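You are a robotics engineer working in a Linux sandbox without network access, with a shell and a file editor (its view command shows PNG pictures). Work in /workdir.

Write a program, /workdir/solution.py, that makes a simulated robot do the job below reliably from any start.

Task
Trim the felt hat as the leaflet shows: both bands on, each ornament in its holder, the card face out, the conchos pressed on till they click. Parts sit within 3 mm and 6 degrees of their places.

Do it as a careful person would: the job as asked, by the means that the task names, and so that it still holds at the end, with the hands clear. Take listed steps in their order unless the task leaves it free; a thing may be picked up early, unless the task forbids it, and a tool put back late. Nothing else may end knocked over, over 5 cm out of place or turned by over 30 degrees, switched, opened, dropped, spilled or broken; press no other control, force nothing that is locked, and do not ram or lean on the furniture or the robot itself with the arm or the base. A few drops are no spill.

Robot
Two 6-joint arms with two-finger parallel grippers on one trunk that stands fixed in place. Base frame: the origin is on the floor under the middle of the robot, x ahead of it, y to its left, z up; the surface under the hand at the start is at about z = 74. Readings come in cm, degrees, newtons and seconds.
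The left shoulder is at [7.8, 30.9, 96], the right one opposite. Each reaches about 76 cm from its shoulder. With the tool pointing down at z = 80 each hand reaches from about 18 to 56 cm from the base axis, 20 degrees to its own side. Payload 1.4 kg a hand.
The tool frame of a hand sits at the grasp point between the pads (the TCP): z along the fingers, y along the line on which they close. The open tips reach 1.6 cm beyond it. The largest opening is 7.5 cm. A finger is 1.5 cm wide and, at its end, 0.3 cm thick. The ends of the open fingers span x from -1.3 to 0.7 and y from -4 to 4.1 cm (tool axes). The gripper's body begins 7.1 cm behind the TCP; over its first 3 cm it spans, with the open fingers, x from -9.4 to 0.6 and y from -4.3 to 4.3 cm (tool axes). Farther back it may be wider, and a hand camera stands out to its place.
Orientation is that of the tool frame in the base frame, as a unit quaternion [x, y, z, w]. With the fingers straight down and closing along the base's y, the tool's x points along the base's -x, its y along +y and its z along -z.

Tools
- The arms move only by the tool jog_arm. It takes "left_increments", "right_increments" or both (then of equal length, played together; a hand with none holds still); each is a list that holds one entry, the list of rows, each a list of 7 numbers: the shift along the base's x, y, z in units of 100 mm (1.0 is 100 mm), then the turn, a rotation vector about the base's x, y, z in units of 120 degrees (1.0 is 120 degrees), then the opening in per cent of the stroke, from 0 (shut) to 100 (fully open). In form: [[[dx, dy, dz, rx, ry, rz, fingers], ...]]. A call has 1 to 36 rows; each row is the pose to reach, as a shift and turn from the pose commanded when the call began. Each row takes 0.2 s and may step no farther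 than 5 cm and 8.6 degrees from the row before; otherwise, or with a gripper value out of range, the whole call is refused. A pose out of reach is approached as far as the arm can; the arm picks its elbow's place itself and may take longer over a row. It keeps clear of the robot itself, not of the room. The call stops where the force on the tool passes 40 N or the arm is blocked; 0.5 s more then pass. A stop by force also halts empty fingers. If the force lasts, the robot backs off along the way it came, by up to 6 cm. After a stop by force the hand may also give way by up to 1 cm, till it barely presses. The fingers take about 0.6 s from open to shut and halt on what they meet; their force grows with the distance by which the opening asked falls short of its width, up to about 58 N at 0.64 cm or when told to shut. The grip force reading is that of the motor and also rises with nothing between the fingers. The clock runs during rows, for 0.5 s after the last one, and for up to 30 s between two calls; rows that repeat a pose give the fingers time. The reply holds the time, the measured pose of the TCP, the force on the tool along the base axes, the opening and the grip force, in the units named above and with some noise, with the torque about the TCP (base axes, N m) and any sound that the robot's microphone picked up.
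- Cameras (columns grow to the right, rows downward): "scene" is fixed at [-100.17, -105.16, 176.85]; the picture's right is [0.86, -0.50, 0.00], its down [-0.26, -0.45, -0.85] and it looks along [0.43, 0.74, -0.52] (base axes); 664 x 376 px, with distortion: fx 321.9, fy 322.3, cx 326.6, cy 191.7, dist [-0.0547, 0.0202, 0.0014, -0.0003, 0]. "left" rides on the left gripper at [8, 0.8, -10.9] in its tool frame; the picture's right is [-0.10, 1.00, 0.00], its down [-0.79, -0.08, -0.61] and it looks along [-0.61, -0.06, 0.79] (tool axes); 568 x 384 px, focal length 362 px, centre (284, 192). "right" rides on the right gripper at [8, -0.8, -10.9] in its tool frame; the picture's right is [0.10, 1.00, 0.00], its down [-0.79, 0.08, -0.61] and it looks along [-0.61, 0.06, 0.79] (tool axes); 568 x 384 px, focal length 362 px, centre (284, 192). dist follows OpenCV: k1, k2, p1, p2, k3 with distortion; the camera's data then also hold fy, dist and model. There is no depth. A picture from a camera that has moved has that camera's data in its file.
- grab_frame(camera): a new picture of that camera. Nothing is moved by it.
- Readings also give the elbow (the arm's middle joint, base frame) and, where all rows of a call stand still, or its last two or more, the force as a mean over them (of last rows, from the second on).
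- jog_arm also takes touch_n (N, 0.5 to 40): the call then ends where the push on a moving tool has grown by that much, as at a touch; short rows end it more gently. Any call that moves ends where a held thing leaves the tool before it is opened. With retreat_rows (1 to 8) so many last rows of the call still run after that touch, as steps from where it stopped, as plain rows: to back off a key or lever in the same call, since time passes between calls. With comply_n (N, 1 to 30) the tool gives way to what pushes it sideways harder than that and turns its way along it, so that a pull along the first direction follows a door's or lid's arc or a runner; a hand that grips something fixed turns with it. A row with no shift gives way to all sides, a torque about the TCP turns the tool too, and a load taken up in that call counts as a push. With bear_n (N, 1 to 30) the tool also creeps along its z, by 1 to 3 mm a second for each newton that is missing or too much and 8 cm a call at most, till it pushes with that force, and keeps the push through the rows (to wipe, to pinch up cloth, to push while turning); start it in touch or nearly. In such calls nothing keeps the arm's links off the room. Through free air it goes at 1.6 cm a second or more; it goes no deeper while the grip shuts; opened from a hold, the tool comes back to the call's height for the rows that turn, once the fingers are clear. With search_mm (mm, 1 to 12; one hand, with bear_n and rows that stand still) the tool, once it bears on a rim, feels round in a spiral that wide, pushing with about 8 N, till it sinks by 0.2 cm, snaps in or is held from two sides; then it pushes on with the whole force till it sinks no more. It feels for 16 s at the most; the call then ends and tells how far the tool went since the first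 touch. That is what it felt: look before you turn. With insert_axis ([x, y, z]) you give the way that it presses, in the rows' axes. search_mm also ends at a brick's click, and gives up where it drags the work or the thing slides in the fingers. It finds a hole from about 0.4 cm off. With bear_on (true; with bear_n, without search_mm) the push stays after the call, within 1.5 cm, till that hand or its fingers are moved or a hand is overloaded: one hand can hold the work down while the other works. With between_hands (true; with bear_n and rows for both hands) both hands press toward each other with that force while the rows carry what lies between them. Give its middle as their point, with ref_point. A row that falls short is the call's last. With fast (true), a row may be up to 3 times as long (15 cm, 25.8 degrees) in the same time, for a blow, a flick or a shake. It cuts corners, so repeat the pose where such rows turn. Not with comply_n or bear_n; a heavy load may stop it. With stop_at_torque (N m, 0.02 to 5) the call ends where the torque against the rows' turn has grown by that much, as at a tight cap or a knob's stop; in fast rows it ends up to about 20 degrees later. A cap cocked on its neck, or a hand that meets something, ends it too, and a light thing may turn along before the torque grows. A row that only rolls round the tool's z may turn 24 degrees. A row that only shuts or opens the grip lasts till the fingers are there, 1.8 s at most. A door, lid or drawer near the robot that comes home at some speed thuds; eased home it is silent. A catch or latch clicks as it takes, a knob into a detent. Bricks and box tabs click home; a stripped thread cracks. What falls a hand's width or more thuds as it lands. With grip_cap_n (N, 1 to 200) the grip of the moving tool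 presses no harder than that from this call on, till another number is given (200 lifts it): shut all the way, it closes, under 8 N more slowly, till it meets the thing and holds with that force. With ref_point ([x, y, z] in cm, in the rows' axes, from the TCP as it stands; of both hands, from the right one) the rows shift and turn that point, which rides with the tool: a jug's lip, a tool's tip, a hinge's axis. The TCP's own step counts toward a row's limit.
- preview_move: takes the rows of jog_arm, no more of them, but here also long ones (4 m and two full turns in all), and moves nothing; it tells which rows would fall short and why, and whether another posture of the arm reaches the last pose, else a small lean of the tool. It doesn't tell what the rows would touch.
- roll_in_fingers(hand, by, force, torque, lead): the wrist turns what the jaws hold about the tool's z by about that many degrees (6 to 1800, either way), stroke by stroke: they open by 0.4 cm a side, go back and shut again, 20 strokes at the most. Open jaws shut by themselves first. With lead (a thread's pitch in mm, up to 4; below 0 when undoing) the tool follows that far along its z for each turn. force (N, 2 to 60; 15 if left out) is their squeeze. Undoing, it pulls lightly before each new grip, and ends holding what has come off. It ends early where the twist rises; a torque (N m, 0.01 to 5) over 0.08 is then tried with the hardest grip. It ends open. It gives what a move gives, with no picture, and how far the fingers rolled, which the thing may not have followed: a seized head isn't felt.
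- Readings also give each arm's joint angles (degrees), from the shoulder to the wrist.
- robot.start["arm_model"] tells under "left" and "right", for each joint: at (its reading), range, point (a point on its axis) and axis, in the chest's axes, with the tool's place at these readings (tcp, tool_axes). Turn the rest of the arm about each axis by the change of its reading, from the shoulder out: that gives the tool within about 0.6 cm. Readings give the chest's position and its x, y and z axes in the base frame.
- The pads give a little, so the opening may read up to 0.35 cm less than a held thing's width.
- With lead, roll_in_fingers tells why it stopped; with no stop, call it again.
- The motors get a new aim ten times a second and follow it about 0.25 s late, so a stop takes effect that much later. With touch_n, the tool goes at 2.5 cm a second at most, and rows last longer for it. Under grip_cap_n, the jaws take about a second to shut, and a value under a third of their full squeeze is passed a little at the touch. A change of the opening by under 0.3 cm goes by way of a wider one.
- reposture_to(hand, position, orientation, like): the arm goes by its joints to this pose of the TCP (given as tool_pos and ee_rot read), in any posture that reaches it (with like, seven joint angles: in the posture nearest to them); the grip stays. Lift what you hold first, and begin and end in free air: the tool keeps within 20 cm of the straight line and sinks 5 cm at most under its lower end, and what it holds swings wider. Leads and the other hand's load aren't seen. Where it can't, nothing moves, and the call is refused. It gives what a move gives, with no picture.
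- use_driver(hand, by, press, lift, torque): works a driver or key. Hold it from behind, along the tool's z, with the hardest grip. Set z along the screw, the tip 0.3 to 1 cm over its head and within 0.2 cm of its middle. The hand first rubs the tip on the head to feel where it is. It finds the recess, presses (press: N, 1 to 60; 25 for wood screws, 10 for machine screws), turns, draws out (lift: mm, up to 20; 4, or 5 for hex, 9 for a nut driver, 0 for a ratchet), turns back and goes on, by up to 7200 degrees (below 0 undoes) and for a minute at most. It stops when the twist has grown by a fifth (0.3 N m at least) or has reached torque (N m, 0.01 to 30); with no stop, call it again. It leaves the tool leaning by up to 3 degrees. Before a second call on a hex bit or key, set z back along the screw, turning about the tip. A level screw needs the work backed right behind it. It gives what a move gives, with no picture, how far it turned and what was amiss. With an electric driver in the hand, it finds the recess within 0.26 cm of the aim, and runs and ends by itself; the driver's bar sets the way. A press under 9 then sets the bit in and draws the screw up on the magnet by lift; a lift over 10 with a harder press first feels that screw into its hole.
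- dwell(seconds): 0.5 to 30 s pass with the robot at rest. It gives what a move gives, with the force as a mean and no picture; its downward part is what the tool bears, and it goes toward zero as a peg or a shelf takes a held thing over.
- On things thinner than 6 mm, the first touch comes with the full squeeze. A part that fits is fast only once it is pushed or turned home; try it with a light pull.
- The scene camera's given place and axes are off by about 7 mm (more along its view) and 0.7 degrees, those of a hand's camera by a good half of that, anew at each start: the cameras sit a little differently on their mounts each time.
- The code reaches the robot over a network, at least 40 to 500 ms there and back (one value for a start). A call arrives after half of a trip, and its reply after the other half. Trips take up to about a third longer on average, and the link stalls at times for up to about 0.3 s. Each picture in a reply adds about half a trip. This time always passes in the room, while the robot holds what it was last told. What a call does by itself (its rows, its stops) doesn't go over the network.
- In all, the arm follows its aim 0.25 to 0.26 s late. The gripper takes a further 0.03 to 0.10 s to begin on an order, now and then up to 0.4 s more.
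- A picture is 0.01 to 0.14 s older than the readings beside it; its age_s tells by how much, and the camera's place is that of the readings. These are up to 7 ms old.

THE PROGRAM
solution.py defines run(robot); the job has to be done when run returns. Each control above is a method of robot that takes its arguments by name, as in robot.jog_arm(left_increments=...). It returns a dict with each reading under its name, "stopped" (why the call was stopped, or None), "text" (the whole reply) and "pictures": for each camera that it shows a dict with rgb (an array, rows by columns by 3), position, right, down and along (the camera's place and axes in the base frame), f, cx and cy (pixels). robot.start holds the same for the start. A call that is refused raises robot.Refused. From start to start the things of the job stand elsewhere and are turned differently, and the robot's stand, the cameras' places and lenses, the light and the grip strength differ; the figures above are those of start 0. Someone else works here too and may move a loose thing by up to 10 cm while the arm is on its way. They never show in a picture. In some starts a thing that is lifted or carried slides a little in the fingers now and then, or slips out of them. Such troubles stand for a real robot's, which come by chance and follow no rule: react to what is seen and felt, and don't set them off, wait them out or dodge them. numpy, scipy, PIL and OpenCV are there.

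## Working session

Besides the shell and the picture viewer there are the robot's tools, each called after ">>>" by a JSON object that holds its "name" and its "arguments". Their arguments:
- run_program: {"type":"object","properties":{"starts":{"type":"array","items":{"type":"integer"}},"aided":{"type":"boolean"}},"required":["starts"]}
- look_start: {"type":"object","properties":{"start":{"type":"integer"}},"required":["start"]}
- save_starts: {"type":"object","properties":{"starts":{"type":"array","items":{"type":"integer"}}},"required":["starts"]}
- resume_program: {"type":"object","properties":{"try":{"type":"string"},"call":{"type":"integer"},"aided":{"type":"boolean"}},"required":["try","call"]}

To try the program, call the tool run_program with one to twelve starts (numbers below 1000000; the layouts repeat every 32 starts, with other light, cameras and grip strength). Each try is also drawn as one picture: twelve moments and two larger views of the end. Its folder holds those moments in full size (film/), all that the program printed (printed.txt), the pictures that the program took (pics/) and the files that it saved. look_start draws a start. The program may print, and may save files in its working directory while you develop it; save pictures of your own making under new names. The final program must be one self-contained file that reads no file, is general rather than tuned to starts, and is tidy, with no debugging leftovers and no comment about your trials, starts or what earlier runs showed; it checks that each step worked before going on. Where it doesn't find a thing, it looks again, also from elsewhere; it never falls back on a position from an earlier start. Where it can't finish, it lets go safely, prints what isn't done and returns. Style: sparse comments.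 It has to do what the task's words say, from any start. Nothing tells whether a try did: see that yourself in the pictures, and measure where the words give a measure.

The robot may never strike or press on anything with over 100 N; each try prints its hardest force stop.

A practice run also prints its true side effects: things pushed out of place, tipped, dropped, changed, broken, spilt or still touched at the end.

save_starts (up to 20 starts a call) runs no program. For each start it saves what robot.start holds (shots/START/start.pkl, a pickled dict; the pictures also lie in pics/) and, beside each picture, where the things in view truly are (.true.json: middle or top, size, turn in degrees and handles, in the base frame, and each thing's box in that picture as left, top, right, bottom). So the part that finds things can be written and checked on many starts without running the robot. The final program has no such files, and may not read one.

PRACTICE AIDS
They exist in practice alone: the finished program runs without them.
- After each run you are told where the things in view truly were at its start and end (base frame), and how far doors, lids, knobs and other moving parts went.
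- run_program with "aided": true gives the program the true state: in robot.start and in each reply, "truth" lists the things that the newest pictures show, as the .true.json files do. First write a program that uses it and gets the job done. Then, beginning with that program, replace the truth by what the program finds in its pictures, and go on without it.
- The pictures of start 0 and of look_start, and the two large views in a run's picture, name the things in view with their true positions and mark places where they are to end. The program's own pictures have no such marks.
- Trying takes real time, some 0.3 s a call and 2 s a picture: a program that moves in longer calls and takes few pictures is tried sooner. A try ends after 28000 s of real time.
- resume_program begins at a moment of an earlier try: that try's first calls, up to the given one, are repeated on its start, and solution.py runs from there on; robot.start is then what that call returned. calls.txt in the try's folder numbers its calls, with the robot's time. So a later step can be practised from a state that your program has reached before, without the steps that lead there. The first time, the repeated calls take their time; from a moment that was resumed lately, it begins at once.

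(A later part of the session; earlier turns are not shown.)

```bash
cd /workdir && wc -l dev/src/* && cat dev/build.sh && cat dev/full.py
```

```text
  123 dev/src/10_geom.py
  188 dev/src/20_models.py
  106 dev/src/25_shapes.py
   92 dev/src/30_vision.py
  250 dev/src/35_scene.py
  253 dev/src/40_motion.py
  311 dev/src/50_job.py
  152 dev/src/55_ornament.py
  204 dev/src/60_concho.py
   59 dev/src/80_run.py
 1738 total
#!/bin/bash
# build.sh NAME: dev build with harness + dev/NAME.py ; build.sh final: clean build
cd /workdir
if [ "$1" = final ]; then cat dev/src/[0-9]*.py | grep -v '^ *trace(' > solution.py; else cat dev/src/[0-9]*.py dev/harness.py dev/$1.py > solution.py; fi
python3 -m py_compile solution.py && wc -l solution.py
def run(robot): dev_main(robot,lambda r: Job(r).trim())
```

```bash
cd /workdir && cat dev/src/10_geom.py dev/src/40_motion.py
```

```text
"""Trim the felt hat: both bands, the card, three conchos, three picks, the feathers and the flower.

Lengths are in cm and angles in degrees. Each thing has an edge model. One Kalman filter fits these
to the hand cameras' pictures, and with them the arms' joint offsets and the cameras' mounts.
"""
import itertools

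import cv2
import numpy as np
from scipy.sparse.csgraph import dijkstra
from scipy.spatial.transform import Rotation

TABLE = 74.0
HANDS = ('left', 'right')
DOWN = np.diag([-1.0, 1, -1, 1])


# ---------------------------------------------------------------- frames

def shift(x=0.0, y=0.0, z=0.0):
    T = np.eye(4)
    T[:3, 3] = x, y, z
    return T


def turn(axis, angle):
    i, j = {'x': (1, 2), 'y': (2, 0), 'z': (0, 1)}[axis]
    c, s = np.cos(np.radians(angle)), np.sin(np.radians(angle))
    T = np.eye(4)
    T[i, i], T[i, j], T[j, i], T[j, j] = c, -s, s, c
    return T


def frame(R, p):
    T = shift(*p)
    T[:3, :3] = R
    return T


def screw(d):
    return frame(cv2.Rodrigues(np.radians(d[3:]))[0], d[:3])


def gap(A, B):
    """Shift and rotation vector from pose B to pose A, in the axes that both are given in."""
    return np.r_[A[:3, 3] - B[:3, 3], Rotation.from_matrix(A[:3, :3] @ B[:3, :3].T).as_rotvec(degrees=True)]


def moved(T, d):
    return shift(*(T[:3, 3] + d[:3])) @ screw(np.r_[0, 0, 0, d[3:]]) @ frame(T[:3, :3], (0, 0, 0))


def inv(T):
    return frame(T[:3, :3].T, -T[:3, :3].T @ T[:3, 3])


def carry(T, P):
    return np.asarray(P) @ T[:3, :3].T + T[:3, 3]


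def unit(v):
    return v / (np.linalg.norm(v, axis=-1, keepdims=True) + 1e-12)


def heading(T):
    return np.degrees(np.arctan2(T[1, 0], T[0, 0]))


def wrap(angle):
    return (angle + 180) % 360 - 180


def flat(x, y, z, yaw):
    return shift(x, y, z) @ turn('z', yaw)


def aim(p, yaw=0.0, pitch=0.0):
    """A tool pose pointing down; its camera looks along yaw, and pitch lifts the fingers that way."""
    return flat(*p, yaw) @ turn('y', -pitch) @ DOWN


# ---------------------------------------------------------------- arm

BASE = {'left': np.array([6.0, 30, 96]), 'right': np.array([6.0, -30, 96])}
UPPER, FORE, BEND, WRIST = 26.4, np.hypot(24.5, 6), np.degrees(np.arctan2(6, 24.5)), 7.4
HAND = np.array([4.4, 0, 16.63])
LOWEST = np.array([-140, -88, 22, -88, -88, -118])
HIGHEST = np.array([140, 118, 172, 88, 88, 118])


def links(hand, q):
    """Frames of the shoulder, the elbow, the two wrist joints and the tool."""
    shoulder = flat(*BASE[hand], q[0]) @ shift(x=2) @ turn('y', q[1])
    elbow = shoulder @ shift(z=UPPER) @ turn('y', q[2])
    wrist = elbow @ turn('y', -BEND) @ shift(z=FORE) @ turn('y', BEND + q[3])
    palm = wrist @ shift(z=WRIST) @ turn('y', -180) @ turn('x', q[4]) @ turn('z', q[5]) @ DOWN
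    return shoulder, elbow, wrist, palm, palm @ shift(*HAND)


def forward(hand, q):
    return links(hand, q)[-1]


def inverse(hand, T):
    palm = T[:3, 3] - T[:3, :3] @ HAND - BASE[hand]
    swing = np.degrees(np.arctan2(palm[1], palm[0]))
    R = (turn('z', -swing) @ T @ DOWN)[:3, :3]
    pitch, roll, spin = np.degrees([np.arctan2(R[0, 2], R[2, 2]), np.arcsin(np.clip(-R[1, 2], -1, 1)),
                                    np.arctan2(R[1, 0], R[1, 1])])
    x = np.hypot(*palm[:2]) - 2 + WRIST * np.sin(np.radians(pitch))
    z = palm[2] + WRIST * np.cos(np.radians(pitch))
    cosine = (x * x + z * z - UPPER ** 2 - FORE ** 2) / (2 * UPPER * FORE)
    if abs(cosine) > 1:
        return None
    bend = np.arccos(cosine)
    lift = np.degrees(np.arctan2(x, z) - np.arctan2(FORE * np.sin(bend), UPPER + FORE * np.cos(bend)))
    fold = np.degrees(bend) + BEND
    return np.array([swing, lift, fold, pitch + 180 - lift - fold, roll, spin])


def slack(q):
    return -99 if q is None else min((q - LOWEST).min(), (HIGHEST - q).min())


# ---------------------------------------------------------------- motion

STROKE = 7.5
JITTER = np.array([0.13, 0.18, 0.18, 0.14, 0.12, 0.15])
FINGER = np.array([(0.5, 0.15, 1.22, 0.2), (-0.4, 0.15, 1.2, 0.2), (0.5, 0.2, 0.4, 0.25), (-1.1, 0.2, 0.4, 0.25),
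                   (0.5, 0.3, -0.8, 0.3), (-0.7, 0.3, -0.8, 0.3), (-1.9, 0.3, -0.8, 0.3),
                   (0.3, 0.55, -2.5, 0.5), (-1.6, 0.5, -2.5, 0.5), (-3.4, 0.45, -2.5, 0.45),
                   (0, 1.1, -4.4, 0.8), (-2.8, 1, -4.4, 0.8), (-5.6, 0.9, -4.3, 0.7),
                   (-0.3, 1.5, -6, 1.1), (-4.4, 1.5, -6, 1.1), (-8.5, 1.5, -6, 1.1)])
PALM = np.array([(x, y, -8.6, 1.5) for x in (-8, -4.4, -0.9) for y in (-2.9, 0, 2.9)]
                + [(-4.4, 0, -12, 3.2), (-4.4, 0, -16.6, 3.5), (3.5, 0, -12.5, 2), (8.6, 0, -11.8, 2.7)])


class Failed(Exception):
    pass


class Dropped(Failed):
    pass


def friction(q):
    return np.array([0.35, 0.82 + 0.85 * np.sin(np.radians(q[1])), 0.76, 0.66, 0.58, 0.6])


class Arm:
    def __init__(self, robot, scene, hand):
        self.robot, self.scene, self.hand = robot, scene, hand
        self.heard, self.grip = '', 0
        self.read(robot.start)
        self.sent, self.asked = self.reading, self.opening
        self.bias, self.trim = np.zeros(6), 0.8
        self.picture = self.develop(robot.start)

    def read(self, reply):
        self.reply = reply
        self.heard += str(reply.get('heard', ''))
        self.reading = frame(Rotation.from_quat(reply[self.hand + '_ee_rot']).as_matrix(), reply[self.hand + '_tool_pos'])
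        self.opening = reply[self.hand + '_grip_width']
        self.q = inverse(self.hand, self.reading)
        self.scene.advance(self.hand, self.q)

    def develop(self, reply):
        return Picture(self.hand, reply['pictures'][self.hand], self.q, self.opening)

    def look(self):
        """Take a picture and fit the things in it. Returns (found, expected) edge points by name."""
        reply = self.robot.grab_frame(camera=self.hand)
        self.heard += str(reply.get('heard', ''))
        self.picture = self.develop(reply)
        self.seen = self.scene.watch(self.picture, [self.load])
        return self.seen

    @property
    def tool(self):
        self.scene.joints[self.hand] = self.q
        return self.scene[self.hand]

    @property
    def load(self):
        return next((name for name, holder in self.scene.bearer.items() if holder == self.hand), None)

    def joints_for(self, T):
        q = inverse(self.hand, T)
        return None if q is None else q - self.scene.error(self.hand)

    def rows(self, poses):
        fingers = float(np.clip(100 * self.asked / STROKE, 0, 100))
        return {self.hand + '_increments': [[[*np.round(gap(T, self.sent) / (10, 10, 10, 120, 120, 120), 7).tolist(), fingers] for T in poses]]}

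    def allows(self, T):
        """Whether the robot agrees that the tool gets there; it is asked only near its body."""
        q = self.joints_for(T)
        if q[2] < 125 and (T[0, 3] > 31 or T[2, 3] > 93):
            return True
        raised = np.array([q[0], 0, 100, 80, 0, q[5]])
        poses = [forward(self.hand, joints) for joints in ((self.q + raised) / 2, raised, q + (0, -1, 2.5, -1.5, 0, 0))]
        return "robot's body" not in self.robot.preview_move(**self.rows(poses))['text']

    def play(self, poses, opening=None, **options):
        """Command these poses, one a row. Returns why the robot stopped early, or None."""
        self.asked = self.asked if opening is None else opening
        steps = []
        for last, T in zip([self.sent, *poses], poses):
            d = gap(T, last)
            n = int(max(np.linalg.norm(d[:3]) / 4.5, np.linalg.norm(d[3:]) / 8)) + 1
            steps += [moved(last, d * k / n) for k in range(1, n)] + [T]
        for k in range(0, len(steps), 36):
            self.read(self.robot.jog_arm(**self.rows(steps[k:k + 36]), **options))
            self.sent = steps[k:k + 36][-1]
            stop = self.reply['stopped'] or ('short' in self.reply['text'] and 'a row fell short')
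            if stop:
                self.sent, self.trim = self.reading, 0.9
            if self.load and self.asked == 0 and (self.opening < 0.5 * self.grip - 0.04 or 'left the' in str(stop)):
                name = self.load
                self.scene.hand_over(name, None, np.zeros(6))
                raise Dropped(f'the {name} slipped out of the fingers')
            if stop:
                return stop
        return None

    def follow(self, path, opening=None, pace=1.0, free=True, **options):
        """Run along a joint path. Each joint's command leads by its friction and by a bias that is learnt in free air."""
        poses, last = [], self.q
        for q in path:
            speed = max(np.linalg.norm(gap(forward(self.hand, q), forward(self.hand, last))[:3]) / 2.2, np.abs(q - last).max() / 6)
            n = int(speed / pace) + 1
            lead = self.bias + friction(q) * np.clip((q - last) / 0.05, -1, 1)
            poses += [forward(self.hand, last + (q - last) * k / n + lead) for k in range(1, n + 1)]
            last = q
        stop = self.play(poses + poses[-1:] * min(2, len(poses) - 1), opening, **options)
        if free and not stop:
            self.bias = np.clip(self.bias + self.trim * np.clip(last - self.q, -1.2 * self.trim, 1.2 * self.trim), -2, 2)
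            self.trim = max(0.25, 0.7 * self.trim)
        return stop

    def straight(self, start, goal):
        d = gap(goal, start)
        n = int(max(np.linalg.norm(d[:3]), np.linalg.norm(d[3:]) / 4)) + 1
        path = [self.joints_for(moved(start, d * k / n)) for k in range(1, n + 1)]
        return path if min(map(slack, path)) > 0.5 else None

    def slide(self, goal, opening=None, pace=0.6, **options):
        path = self.straight(self.tool, goal)
        if path is None:
            raise Failed('a place is out of reach')
        return self.follow(path, opening, pace, **options)

    def withdraw(self, way, pace=0.4):
        """Move the tool along a vector, as far as the arm reaches."""
        for part in (1, 0.8, 0.6, 0.4, 0.2):
            path = self.straight(self.tool, shift(*part * np.array(way)) @ self.tool)
            if path:
                return self.follow(path, pace=pace)

    def set_fingers(self, opening, **options):
        return self.play([self.sent] * 2, opening, **options)

    def nudge(self, goal, point=(0, 0, 0), free=True):
        """One small step that brings a point of the tool to its goal, by as few joints as will do: each adds jitter."""
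        at, q = shift(*point), self.q + self.scene.error(self.hand)
        now, weight = forward(self.hand, q) @ at, np.array([1, 1, 0.6, 0.06, 0.06, 0.06])
        J = np.array([gap(forward(self.hand, q + 0.01 * e) @ at, now) * weight / 0.01 for e in np.eye(6)]).T
        want, options = gap(goal @ at, now) * weight, []
        for used in itertools.product((0, 1), repeat=6):
            part = J * used
            change = np.linalg.solve(part.T @ part + 3e-4 * np.eye(6), part.T @ want)
            options.append((np.sum((J @ change - want) ** 2) + 0.7 * np.sum((part * JITTER) ** 2), change))
        return self.follow([self.q + min(options, key=lambda option: option[0])[1]], free=free)

    def settle(self, goal, point=(0, 0, 0), tolerance=0.1, tries=4):
        for _ in range(tries):
            left = gap(goal @ shift(*point), self.tool @ shift(*point))
            if np.linalg.norm(left * (1, 1, 0.5, 0.04, 0.04, 0.04)) < tolerance:
                break
            self.nudge(goal, point)

    def clearance(self, joints, opening, cargo=None, skip=(), tips=0):
        """The least distance between the arm, with what it carries, and the room, for each posture."""
        points = []
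        for q, width in zip(joints, np.broadcast_to(opening, len(joints))):
            finger = FINGER + (0, width / 2, 0, 0) - np.outer(FINGER[:, 2] > 0, (0, 0, 0, tips))
            balls = np.vstack([finger, finger * (1, -1, 1, 1), PALM] + ([] if cargo is None else [cargo]))
            _, elbow, wrist, _, tool = links(self.hand, q + self.scene.error(self.hand))
            points.append(np.r_[carry(tool, balls[:, :3]), np.linspace(wrist[:3, 3], elbow[:3, 3], 6)])
        return (self.scene.distance(np.array(points), skip) - np.r_[balls[:, 3], [4] * 6]).min(1)

    def cargo(self):
        if self.load:
            balls = KINDS[self.load].balls
            return np.c_[carry(self.scene.value[self.load], balls[:, :3]), balls[:, 3]]

    def waypoints(self, T, count, rng):
        """Postures above and behind a pose."""
        stops = []
        for k in range(count):
            inward = (BASE[self.hand] - T[:3, 3]) * (1, 1, 0) * rng.uniform(0, 0.4) * (k % 3 == 1)
            q = self.joints_for(shift(*inward + rng.normal(0, 2 * k / count, 3) + (0, 0, rng.uniform(1, 16))) @ T)
            if k % 3 == 2 or slack(q) < 3:
                lift = rng.uniform(3, 35)
                q = self.joints_for(T) + (0, -lift, lift * rng.uniform(0, 1.2), 0, 0, 0) + rng.normal(0, (4, 0, 0, 15, 8, 12))
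            if slack(q) > 3 and q[2] < 130:
                stops.append(q)
        return stops

    def route(self, goal, opening):
        """A short joint path through free air, from a road map whose legs are tested as they are needed."""
        end = self.joints_for(goal)
        if slack(end) < 0.5:
            raise Failed('a place is out of reach')
        cargo, rng = self.cargo(), np.random.default_rng(0)
        room, ends = self.clearance([self.q, end], opening, cargo), np.array([self.tool[:3, 3], goal[:3, 3]])

        def free(path):
            places = np.array([forward(self.hand, q + self.scene.error(self.hand))[:3, 3] for q in path])
            wanted = np.minimum(2.2, (room + 0.25 * np.linalg.norm(places[:, None] - ends, axis=2)).min(1) - 0.3)
            return self.clearance(path, opening, cargo) > wanted

        for count in (0, 18, 60):
            nodes = np.array([self.q, end, *self.waypoints(self.tool, count, rng), *self.waypoints(goal, count, rng)])
            nodes = nodes[np.r_[True, True, free(nodes)[2:]]]
            lengths = np.abs((nodes[:, None] - nodes) * (1, 1, 1, 0.6, 0.6, 0.3)).max(2) + 4
            tested = set()
            while len(tested) < 400 and (before := dijkstra(lengths, False, 1, True)[1])[0] >= 0:
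                way = [0]
                while way[-1] != 1:
                    way.append(before[way[-1]])
                for a, b in sorted(set(map(tuple, np.sort([way[:-1], way[1:]], 0).T)) - tested):
                    tested.add((a, b))
                    if not free(np.linspace(nodes[a], nodes[b], int(lengths[a, b] / 1.5) + 1)[1:-1]).all():
                        lengths[a, b] = lengths[b, a] = 0
                        break
                else:
                    return nodes[way[1:]]
        raise Failed('there is no free way')

    def travel(self, goal, opening=None):
        """Go to a pose through free air. Fingers that are to open wider do so on arrival."""
        if opening is not None and opening < self.asked - 0.2:
            self.set_fingers(opening)
        corners = self.route(goal, self.opening)
        self.trim = max(self.trim, 0.5)
        stop = self.follow([q for q in corners for _ in range(2)][:-1], pace=0.7 if self.load else 1.0)
        if stop and np.abs(self.q - corners[-1]).max() > 3:
            raise Failed(f'the {self.hand} arm stopped on its way: {stop}')
        if opening is not None and opening > self.asked + 0.2:
            self.set_fingers(opening)

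    def bearing(self, point):
        return np.degrees(np.arctan2(*(point - BASE[self.hand])[1::-1]))

    def gaze(self, target, distance, yaw, tilt):
        """The tool pose whose camera sees the target above the fingers, along yaw and tilted from the vertical."""
        T = aim((0, 0, 0), yaw, tilt - 26)
        return shift(*(target - distance * aim((0, 0, 0), yaw, tilt)[:3, 2] - (T @ MOUNT[self.hand])[:3, 3])) @ T

    def view(self, target, yaws, tilt=35, distance=22, skip=(), floor=TABLE):
        """Look at a point from a free place, along one of the yaws (the first is best). Returns None if there is none."""
        options = []
        for (k, yaw), lean, more in itertools.product(enumerate(yaws), (0, -10, 10, -20, 20), (0, 4, 9, 16)):
            T = self.gaze(target, distance + more, yaw, tilt + lean)
            if slack(self.joints_for(T)) > 5 and T[2, 3] > floor:
                options.append((k + abs(lean) / 12 + more / 5, T))
        opening = self.opening if self.load else STROKE
        for _, T in sorted(options, key=lambda option: option[0]):
            if (self.clearance([self.joints_for(T)], opening, self.cargo())[0] > 2
                    and self.scene.clear_line((T @ MOUNT[self.hand])[:3, 3], target, skip) and self.allows(T)):
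                try:
                    self.travel(T, None if self.load else STROKE)
                except Failed:
                    continue
                return self.look()
```

```bash
cd /workdir && cat dev/src/50_job.py dev/src/80_run.py
```

```text
# ---------------------------------------------------------------- the job

REST = {'left': aim((25, 44, 101)), 'right': aim((25, -44, 101))}
SURVEY = {'left': ((27, 30, 100, 0, -5), (30, 36, 98, -50, 0), (27, 22, 100, 55, 0), (36, 36, 98, -100, 0),
                   (34, 16, 98, -60, 0), (32, 10, 101, -20, 8)),
          'right': ((27, -36, 100, 0, -5), (32, -26, 98, -70, 0), (30, -52, 98, 40, 0), (36, -32, 98, 90, 0),
                    (27, -16, 101, 10, 0), (36, -22, 101, 25, 10))}
SIDES = {'feather board': 'left', 'leather band': 'left', 'pick board': 'right', 'bead band': 'right', 'hat': 'right'}
SWEEP = [('left', *view) for view in ((28, 36, 98, 15, -5), (40, 24, 100, 0, 5), (36, 36, 98, -90, -5), (34, 22, 98, 95, -5),
                                      (40, 38, 100, 0, 12), (38, 10, 100, -10, 5), (42, 26, 98, -105, 0), (44, 28, 98, 80, 0),
                                      (30, 14, 98, -100, 0))]
SWEEP += [('right', *view) for view in ((30, -16, 98, 100, 0), (40, -18, 100, 30, 0), (28, -40, 98, 0, -5), (34, -26, 98, -80, 0),
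                                        (40, -40, 100, 0, 8))]
ORDER = ('card', *CONCHOS, 'star', 'heart', 'daisy', 'flower', 'red', 'teal', 'pheasant')
FRONT = -90
ANY_YAW = np.arange(-180, 180, 10)
LOOSE = (1.0, 1.0, 0.3, 1.5, 1.5, 5)


def tip_grasp(point, yaw, pitch):
    """The tool pose that has the fingertips' lowest part at this point."""
    return aim(point, yaw, pitch) @ shift(-0.05 - 0.55 * np.clip(pitch / 15, -1, 1), 0, -1.42)


def tilt_of(T):
    return np.degrees(np.arccos(min(T[2, 2], 1)))


class Job:
    def __init__(self, robot):
        self.robot, self.scene = robot, Scene()
        self.arms = {hand: Arm(robot, self.scene, hand) for hand in HANDS}
        self.done, self.troubles = [], {}

    def use(self, hand):
        """An arm to work with; the other one goes out of its way."""
        for other, arm in self.arms.items():
            if other != hand and np.linalg.norm(gap(arm.tool, REST[other])[:3]) > 6:
                arm.travel(REST[other])
        return self.arms[hand]

    def holder(self, name):
        return self.arms.get(self.scene.bearer.get(name))

    def seat(self, name):
        bearer, pose = SEATS[name]
        return self.scene[bearer] @ pose

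    def misfit(self, name):
        return gap(inv(self.seat(name)) @ self.scene[name], np.eye(4))

    def rank(self, arm, options, skip=(), tips=0):
        """Of the options (cost, tool poses, opening, result), the cheapest that is within reach and free: (cost, result) or None."""
        ranked = []
        for cost, poses, opening, result in options:
            joints = [arm.joints_for(T) for T in poses]
            spare = min(map(slack, joints))
            if spare > 2:
                room = arm.clearance(joints, opening, None, skip, tips).min()
                if room > -0.3:
                    folds = [q[2] for q in joints]
                    strain = max(0, 12 - spare) / 6 + max(0, max(folds) - 125) / 10 + max(0, 45 - min(folds)) / 20
                    ranked.append((cost + strain + 6 * max(0, 0.6 - room), poses, result))
        for cost, poses, result in sorted(ranked, key=lambda option: option[0])[:12]:
            if all(map(arm.allows, poses)):
                return cost, result

    def take(self, arm, name, grasp, above, opening, width, way=UP):
        """Come down on a thing, by sight, and shut the fingers on it. Returns how far the grasp is off."""
        scene = self.scene

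        def place(height):
            return scene[name] @ shift(*height * way) @ grasp

        def look():
            seen = arm.look()
            trace('take', name, seen)
            return seen[name][0] or seen.get(scene.bearer[name], (0,))[0] or not seen[name][1]

        arm.travel(place(above + 2), opening)
        if not look():
            raise Failed(f'the {name} is not where it was')
        arm.slide(place(above))
        arm.settle(place(above), tolerance=0.2, tries=2)
        if not look():
            raise Failed(f'the {name} is not where it was')
        arm.slide(place(0.25))
        arm.settle(place(0), tries=2)
        look()
        arm.settle(place(0), tries=3)
        off = gap(inv(arm.tool) @ place(0), np.eye(4))
        arm.set_fingers(0, grip_cap_n=30)
        arm.set_fingers(0, grip_cap_n=200)
        arm.grip = arm.opening
        trace('grip', name, arm.grip, off)
        if abs(arm.grip - width) > 0.1 + 0.15 * width:
            arm.set_fingers(opening)
            arm.slide(place(above))
            raise Failed(f'the fingers missed the {name}')
        return off

    def recheck(self, arm):
        """Look at the held thing and the hat again, allowing for what a touch or a slip may have moved."""
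        scene, name = self.scene, arm.load
        pivot = inv(scene.value[name])[:3, 3]
        scene.doubt(name, (0.02, 0.01, 0.02, 0.1, 0.2, 0.1), pivot)
        scene.doubt('hat', (0.02, 0.02, 0, 0, 0, 0.05))
        marks = ['hat'] + ['leather band'] * ('leather band' in self.done)
        for mark in marks[1:]:
            scene.doubt(mark, (0.01, 0.01, 0, 0, 0, 0.15))
        seen = arm.look()
        if not any(seen[mark][0] for mark in marks):
            scene.doubt('hat', (0.4, 0.4, 0, 0, 0, 1.5))
            seen.update({mark: scene.track(mark, arm.picture) for mark in marks})
            if not any(seen[mark][0] for mark in marks) and sum(seen[mark][1] for mark in marks) > 12:
                raise Failed('the hat is not where it was')
        if seen[name][1] and not seen[name][0]:
            trial = scene.copy()
            trial.doubt(name, (0.25, 0.1, 0.25, 2, 5, 2), pivot)
            if trial.track(name, arm.picture)[0]:
                scene.adopt(trial)
        trace('look', name, seen)

    # ------------------------------------------------------------ finding things

    def glance(self, arm, x, y, z, yaw, pitch):
        arm.travel(aim((x, y, z), yaw, pitch), STROKE)
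        arm.look()
        self.scene.track('fingers', arm.picture)
        return arm.picture

    def find(self, name, centre, radius, yaws, pictures=(), spread=LYING):
        """Locate a thing in these pictures or, failing that, in new ones from other sides."""
        pictures, turns = list(pictures), [0, 45, -45, 80, -80]
        while len(pictures) < 2 or not self.scene.locate(name, pictures[-5:], centre, radius, yaws, spread):
            if not turns:
                raise Failed(f'the {name} is not to be found')
            arm = self.use('left' if centre[1] > 3 else 'right')
            arm = next((other for other in self.arms.values() if other.load), arm)
            yaw = arm.bearing(centre) + turns.pop(0)
            if self.use(arm.hand).view(centre, (yaw, yaw - 15, yaw + 15), 32, 36, list(KINDS), 94) is not None:
                pictures.append(arm.picture)
        trace('found', name, self.scene[name][:3, 3], heading(self.scene[name]))

    def find_again(self, name):
        x, y, z = self.scene[name][:3, 3]
        if name in ('leather band', 'bead band'):
            self.find(name, np.array([x, y, TABLE + (0.7 if name == 'leather band' else 1.5)]), 14, ANY_YAW, spread=(1, 1, 0.6, 2, 2, 5))
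        else:
            yaws = ANY_YAW if name == 'hat' else heading(self.scene[name]) + np.arange(-48, 49, 6)
            self.find(name, np.array([x, y, TABLE]), 14, yaws)

    def survey(self):
        scene, pictures = self.scene, {}
        for hand, side, board, band, z in (('left', 1, 'feather board', 'leather band', 0.8), ('right', -1, 'pick board', 'bead band', 2)):
            arm = self.use(hand)
            pictures[hand] = [self.glance(arm, *view) for view in SURVEY[hand][:4]]
            self.find(board, np.array([36, 31 * side - 9, TABLE]), 18, FRONT + np.arange(-36, 37, 6), pictures[hand])
            for name, (rack, x) in RACKS.items():
                if rack == board:
                    scene.put(name, shift(x, 11.78, 0.8), (0.06, 0.06, 0.02, 2.5, 2.5, 4), board)
            self.find(band, carry(scene[board], (0, -4, z)), 16, ANY_YAW, pictures[hand], LOOSE)
            pictures[hand] += [self.glance(arm, *view) for view in SURVEY[hand][4:]]
        between = (scene['feather board'] + scene['pick board'])[:3, 3] / 2
        self.find('hat', between + (5, 0, 0), 16, ANY_YAW, pictures['left'][4:5] + pictures['right'][3:])
        scene.locate('leaflet', [pictures['left'][5], *pictures['right'][4:]], np.array([68, between[1], TABLE]), 12, FRONT + np.arange(-24, 25, 4))
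        trace('leaflet', 'leaflet' in scene and (scene['leaflet'][:3, 3], heading(scene['leaflet'])))

    def find_studs(self):
        """The studs tell which way round the hat lies."""
        scene = self.scene
        for _ in range(2):
            studs = carry(scene['hat'], (13.5, 0, 0.5))
            arm = self.use('left' if studs[1] > 3 else 'right')
            yaws = sorted(arm.bearing(studs) + np.arange(-90, 91, 30), key=lambda yaw: abs(wrap(yaw - heading(scene['hat']) - 180)))
            if arm.view(studs, yaws, 15, 24, (), 88) is not None:
                u = arm.picture.project(carry(inv(scene.eye('hat', arm.hand)), np.c_[STUDS, [0.5] * 3]))
                rgb = arm.picture.look_up(arm.picture.rgb, u[:, None] + oval(4, 4, 0, 8)[0][:, :2])
                brass = (hue(rgb) - hue(arm.picture.look_up(arm.picture.backdrop, u))[:, None])[..., 2].mean(1)
                trace('studs', brass, arm.seen)
                if np.median(brass) < -0.1:
                    return
            scene.put('hat', scene['hat'] @ turn('z', 180), (0.2, 0.2, 0.02, 0.05, 0.05, 2))
        raise Failed('the studs are not to be found')

    # ------------------------------------------------------------ the hat

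    def hat_strokes(self, goal):
        """Ways to slide the hat toward a pose, with two fingertips pressed on the flat part of its brim."""
        hat, options = self.scene['hat'], []
        left = gap(goal, hat)
        for part in {min(1, most / max(abs(left[5]), 1)) for most in (95, 60, 45, 30, 15)}:
            for angle, way in itertools.product((-30, -10, 10, 30, 150, 165, 180, 195, 210), (90, -90)):
                point = (13.55 * np.cos(np.radians(angle)), 12.2 * np.sin(np.radians(angle)), 0)
                for pitch in (0, 20):
                    grasp = tip_grasp(point + (0, 0, curl(point[1])) * UP, angle + way, pitch)
                    poses = [moved(hat, left * part * k / 8) @ grasp for k in range(9)]
                    options.append((pitch / 30 - abs(left[5]) * part / 15, poses[::2] + [shift(z=4) @ poses[0]], 3.2, poses))
        return options

    def turn_hat(self):
        """Turn the hat on the spot till its holder side is toward the robot."""
        scene = self.scene
        self.find_studs()
        spot = scene['hat'][:3, 3]
        for _ in range(10):
            if abs(wrap(heading(scene['hat']) - FRONT)) < 7:
                return
            options = self.hat_strokes(flat(*spot, FRONT))
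            plans = [(*plan, hand) for hand, arm in self.arms.items() if (plan := self.rank(arm, options, ['hat'], 0.5))]
            if not plans:
                raise Failed('no hand can turn the hat')
            _, poses, hand = min(plans, key=lambda plan: plan[0])
            arm, grasp = self.use(hand), inv(scene['hat']) @ poses[0]
            arm.travel(shift(z=4) @ poses[0], 3.2)
            arm.look()
            if arm.seen['hat'][1] > 10 and not arm.seen['hat'][0]:
                raise Failed('the hat is not where it was')
            arm.slide(shift(z=0.6) @ scene['hat'] @ grasp)
            arm.settle(shift(z=0.4) @ scene['hat'] @ grasp, tolerance=0.2)
            arm.follow([arm.joints_for(shift(z=-1) @ T) for T in poses], pace=0.35, free=False)
            trace('stroke', hand, arm.reply[hand + '_wrist_force'], heading(scene['hat']), heading(poses[-1] @ inv(grasp)), tru('hat'))
            expected = arm.tool @ inv(grasp)
            scene.put('hat', flat(*expected[:2, 3], TABLE, heading(expected)), (2, 2, 0.02, 0.05, 0.05, 10))
            arm.withdraw(4 * UP)
            self.find('hat', scene['hat'][:3, 3], 8, heading(scene['hat']) + np.arange(-70, 71, 7))
            self.find_studs()
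        raise Failed('the hat does not turn')

    # ------------------------------------------------------------ the bands

    def band_grasps(self, name):
        """Grasps across the band; the leather's wall leans inward, and the fingers lean with it."""
        ring, lean = (oval(9.85, 8.49, 1.5, 30), 6) if name == 'leather band' else (oval(9.97, 8.6, -0.55, 30), 0)
        return [(abs(pitch - 5) / 30, flat(*P, np.degrees(np.arctan2(T[1], T[0]))) @ turn('x', -lean) @ tip_grasp((0, 0, 0), way, pitch))
                for P, T in zip(*ring) for way in (0, 180) for pitch in (-10, 5, 20, 32)]

    def band_seats(self, name):
        return [self.seat(name) @ turn('z', spin) for spin in ((0,) if name == 'leather band' else (0, 180))]

    def lift_band(self, name):
        scene, plans = self.scene, []
        grasps, top = self.band_grasps(name), 13.3 - SEATS[name][1][2, 3]
        options = [(cost, [scene[name] @ grasp, shift(z=4) @ scene[name] @ grasp, *(seat @ shift(z=z) @ grasp for z in (top - 5, top))],
                    (2.2, 2.2, 0.5, 0.5), grasp)
                   for cost, grasp in grasps for seat in self.band_seats(name)]
        for hand, arm in self.arms.items():
            if plan := self.rank(arm, options, (), 0.3):
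                plans.append((*plan, hand))
        if not plans:
            raise Failed(f'no hand can bring the {name} to the hat')
        _, grasp, hand = min(plans, key=lambda plan: plan[0])
        arm, width = self.use(hand), 0.33 if name == 'leather band' else 0.68
        trace('plan', name, hand, grasp[:3, 3], heading(grasp), tilt_of(grasp @ DOWN), [plan[0] for plan in plans])
        off = self.take(arm, name, grasp, 2.6, 2.4, width)
        scene.put(name, screw(off * (1, 0, 1, 0, 1, 0)) @ inv(grasp), (0.15, 0.15, 0.15, 2, 2, 2), hand, grasp[:3, 3])
        arm.withdraw(4 * UP)
        arm.look()
        trace('lift', name, arm.seen, gap(inv(scene.value[name]), grasp))

    def lower_band(self, arm, name):
        """Lower the band over the crown till the inner finger has no more room; from there it slides home."""
        scene, rest = self.scene, SEATS[name][1][2, 3]
        seats = [seat for seat in self.band_seats(name) if slack(arm.joints_for(seat @ shift(z=13.3 - rest) @ inv(scene.value[name]))) > 0.5]
        if not seats:
            raise Failed('the hat is out of reach')
        spin = min((inv(self.seat(name)) @ seat for seat in seats), key=lambda T: -slack(arm.joints_for(self.seat(name) @ T @ shift(z=6) @ inv(scene.value[name]))))

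        def goal(z):
            held = scene.value[name]
            outward = unit(inv(held)[:3, 3] * (1, 1, 0)) * (0.25 if z < 9 else 0)
            return self.seat(name) @ spin @ shift(*outward + (0, 0, z - rest)) @ inv(held), held[:3, 3]

        arm.travel(goal(13.3)[0])
        self.recheck(arm)
        heights = np.arange(8, rest, -0.2)
        room = arm.clearance([arm.joints_for(goal(z)[0]) for z in heights], arm.grip + 0.3)
        lowest = heights[max(np.argmax(np.r_[room, -1] < 0) - 1, 0)]
        for z in (12.2, 9.5, lowest + 1.2):
            arm.slide(goal(z)[0], pace=0.4)
            arm.settle(*goal(z), 0.15, 2)
            self.recheck(arm)
        arm.settle(*goal(lowest), 0.15, 2)
        trace('release', name, lowest, self.misfit(name))
        arm.set_fingers(arm.grip + 0.6)
        scene.put(name, SEATS[name][1] @ spin, (0.12, 0.12, 0.4, 1.5, 1.5, 3), 'hat')
        scene.doubt('hat', (0.3, 0.3, 0, 0, 0, 1))
        arm.slide(arm.tool @ shift(z=-2.5), pace=0.4)
        arm.withdraw((11 - lowest) * UP)

    def check_band(self, arm, name):
        scene, found = self.scene, 0
        for angle in (-35, 35):
            point = carry(scene['hat'] @ turn('z', angle), (0, -9, 2.5))
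            seen = arm.view(point, arm.bearing(point) + np.array([0, 20, -20, 40, -40]), 40, 24, [name, 'bead band'])
            found += seen[name][0] if seen else 0
            trace('check', name, seen, self.misfit(name))
        pose, rest = scene.value[name], SEATS[name][1][2, 3]
        if not found or abs(pose[2, 3] - rest) > 0.3 or tilt_of(pose) > 2:
            raise Failed(f'the {name} is not seated')
        scene.put(name, flat(*pose[:2, 3], rest, heading(pose)), (0.08, 0.08, 0.02, 0.1, 0.1, 0.8), 'hat')
        scene.track(name, arm.picture)

    def fit_band(self, name):
        if not self.holder(name):
            self.lift_band(name)
        arm = self.holder(name)
        self.lower_band(arm, name)
        self.check_band(arm, name)

    # ------------------------------------------------------------ the steps in their order

    def back_off(self):
        """Raise both hands out of whatever they are in."""
        for arm in self.arms.values():
            if arm.asked == 0 and not arm.load:
                arm.set_fingers(2)
            if arm.tool[2, 3] < 92:
                arm.withdraw(5 * UP)

    def recover(self, name, failure):
        scene, words = self.scene, str(failure)
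        self.back_off()
        for other in ('hat', 'feather board', 'pick board', 'leather band', 'bead band'):
            if f'the {other} is not where' in words or f'missed the {other}' in words or f'the {other} slipped' in words:
                self.find_again(other)
        if name in CONCHOS and isinstance(failure, Dropped):
            scene.put(name, shift(*scene[name][:2, 3], TABLE))

    def attempt(self, name, step, *arguments):
        for _ in range(4):
            try:
                step(*arguments)
                self.done.append(name)
                trace('DONE', name)
                return True
            except Failed as failure:
                self.troubles[name] = str(failure)
                trace('FAILED', name, failure)
                try:
                    self.recover(name, failure)
                except Failed as worse:
                    self.troubles[name] = str(worse)
                    trace('FAILED', name, worse)
        return False

    def trim(self):
        if (self.attempt('survey', self.survey) and self.attempt('hat', self.turn_hat)
                and all(self.attempt(name, self.fit_band, name) for name in ('leather band', 'bead band'))):
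            for name in ORDER:
                self.attempt(name, self.fit_concho if name in CONCHOS else self.fit_ornament, name)
                if self.holder(name):
                    break
            for name in CONCHOS:
                if name not in self.done and not any(arm.load for arm in self.arms.values()):
                    self.attempt(name, self.fit_concho, name)
        for hand, arm in self.arms.items():
            arm.travel(REST[hand])
        for name in ('leather band', 'bead band', *ORDER):
            if name not in self.done:
                print(f'Not done: {name}. {self.troubles.get(name, "")}')


def run(robot):
    try:
        Job(robot).trim()
    except (Failed, robot.Refused) as failure:
        print(f'The job is not done: {failure}')
```

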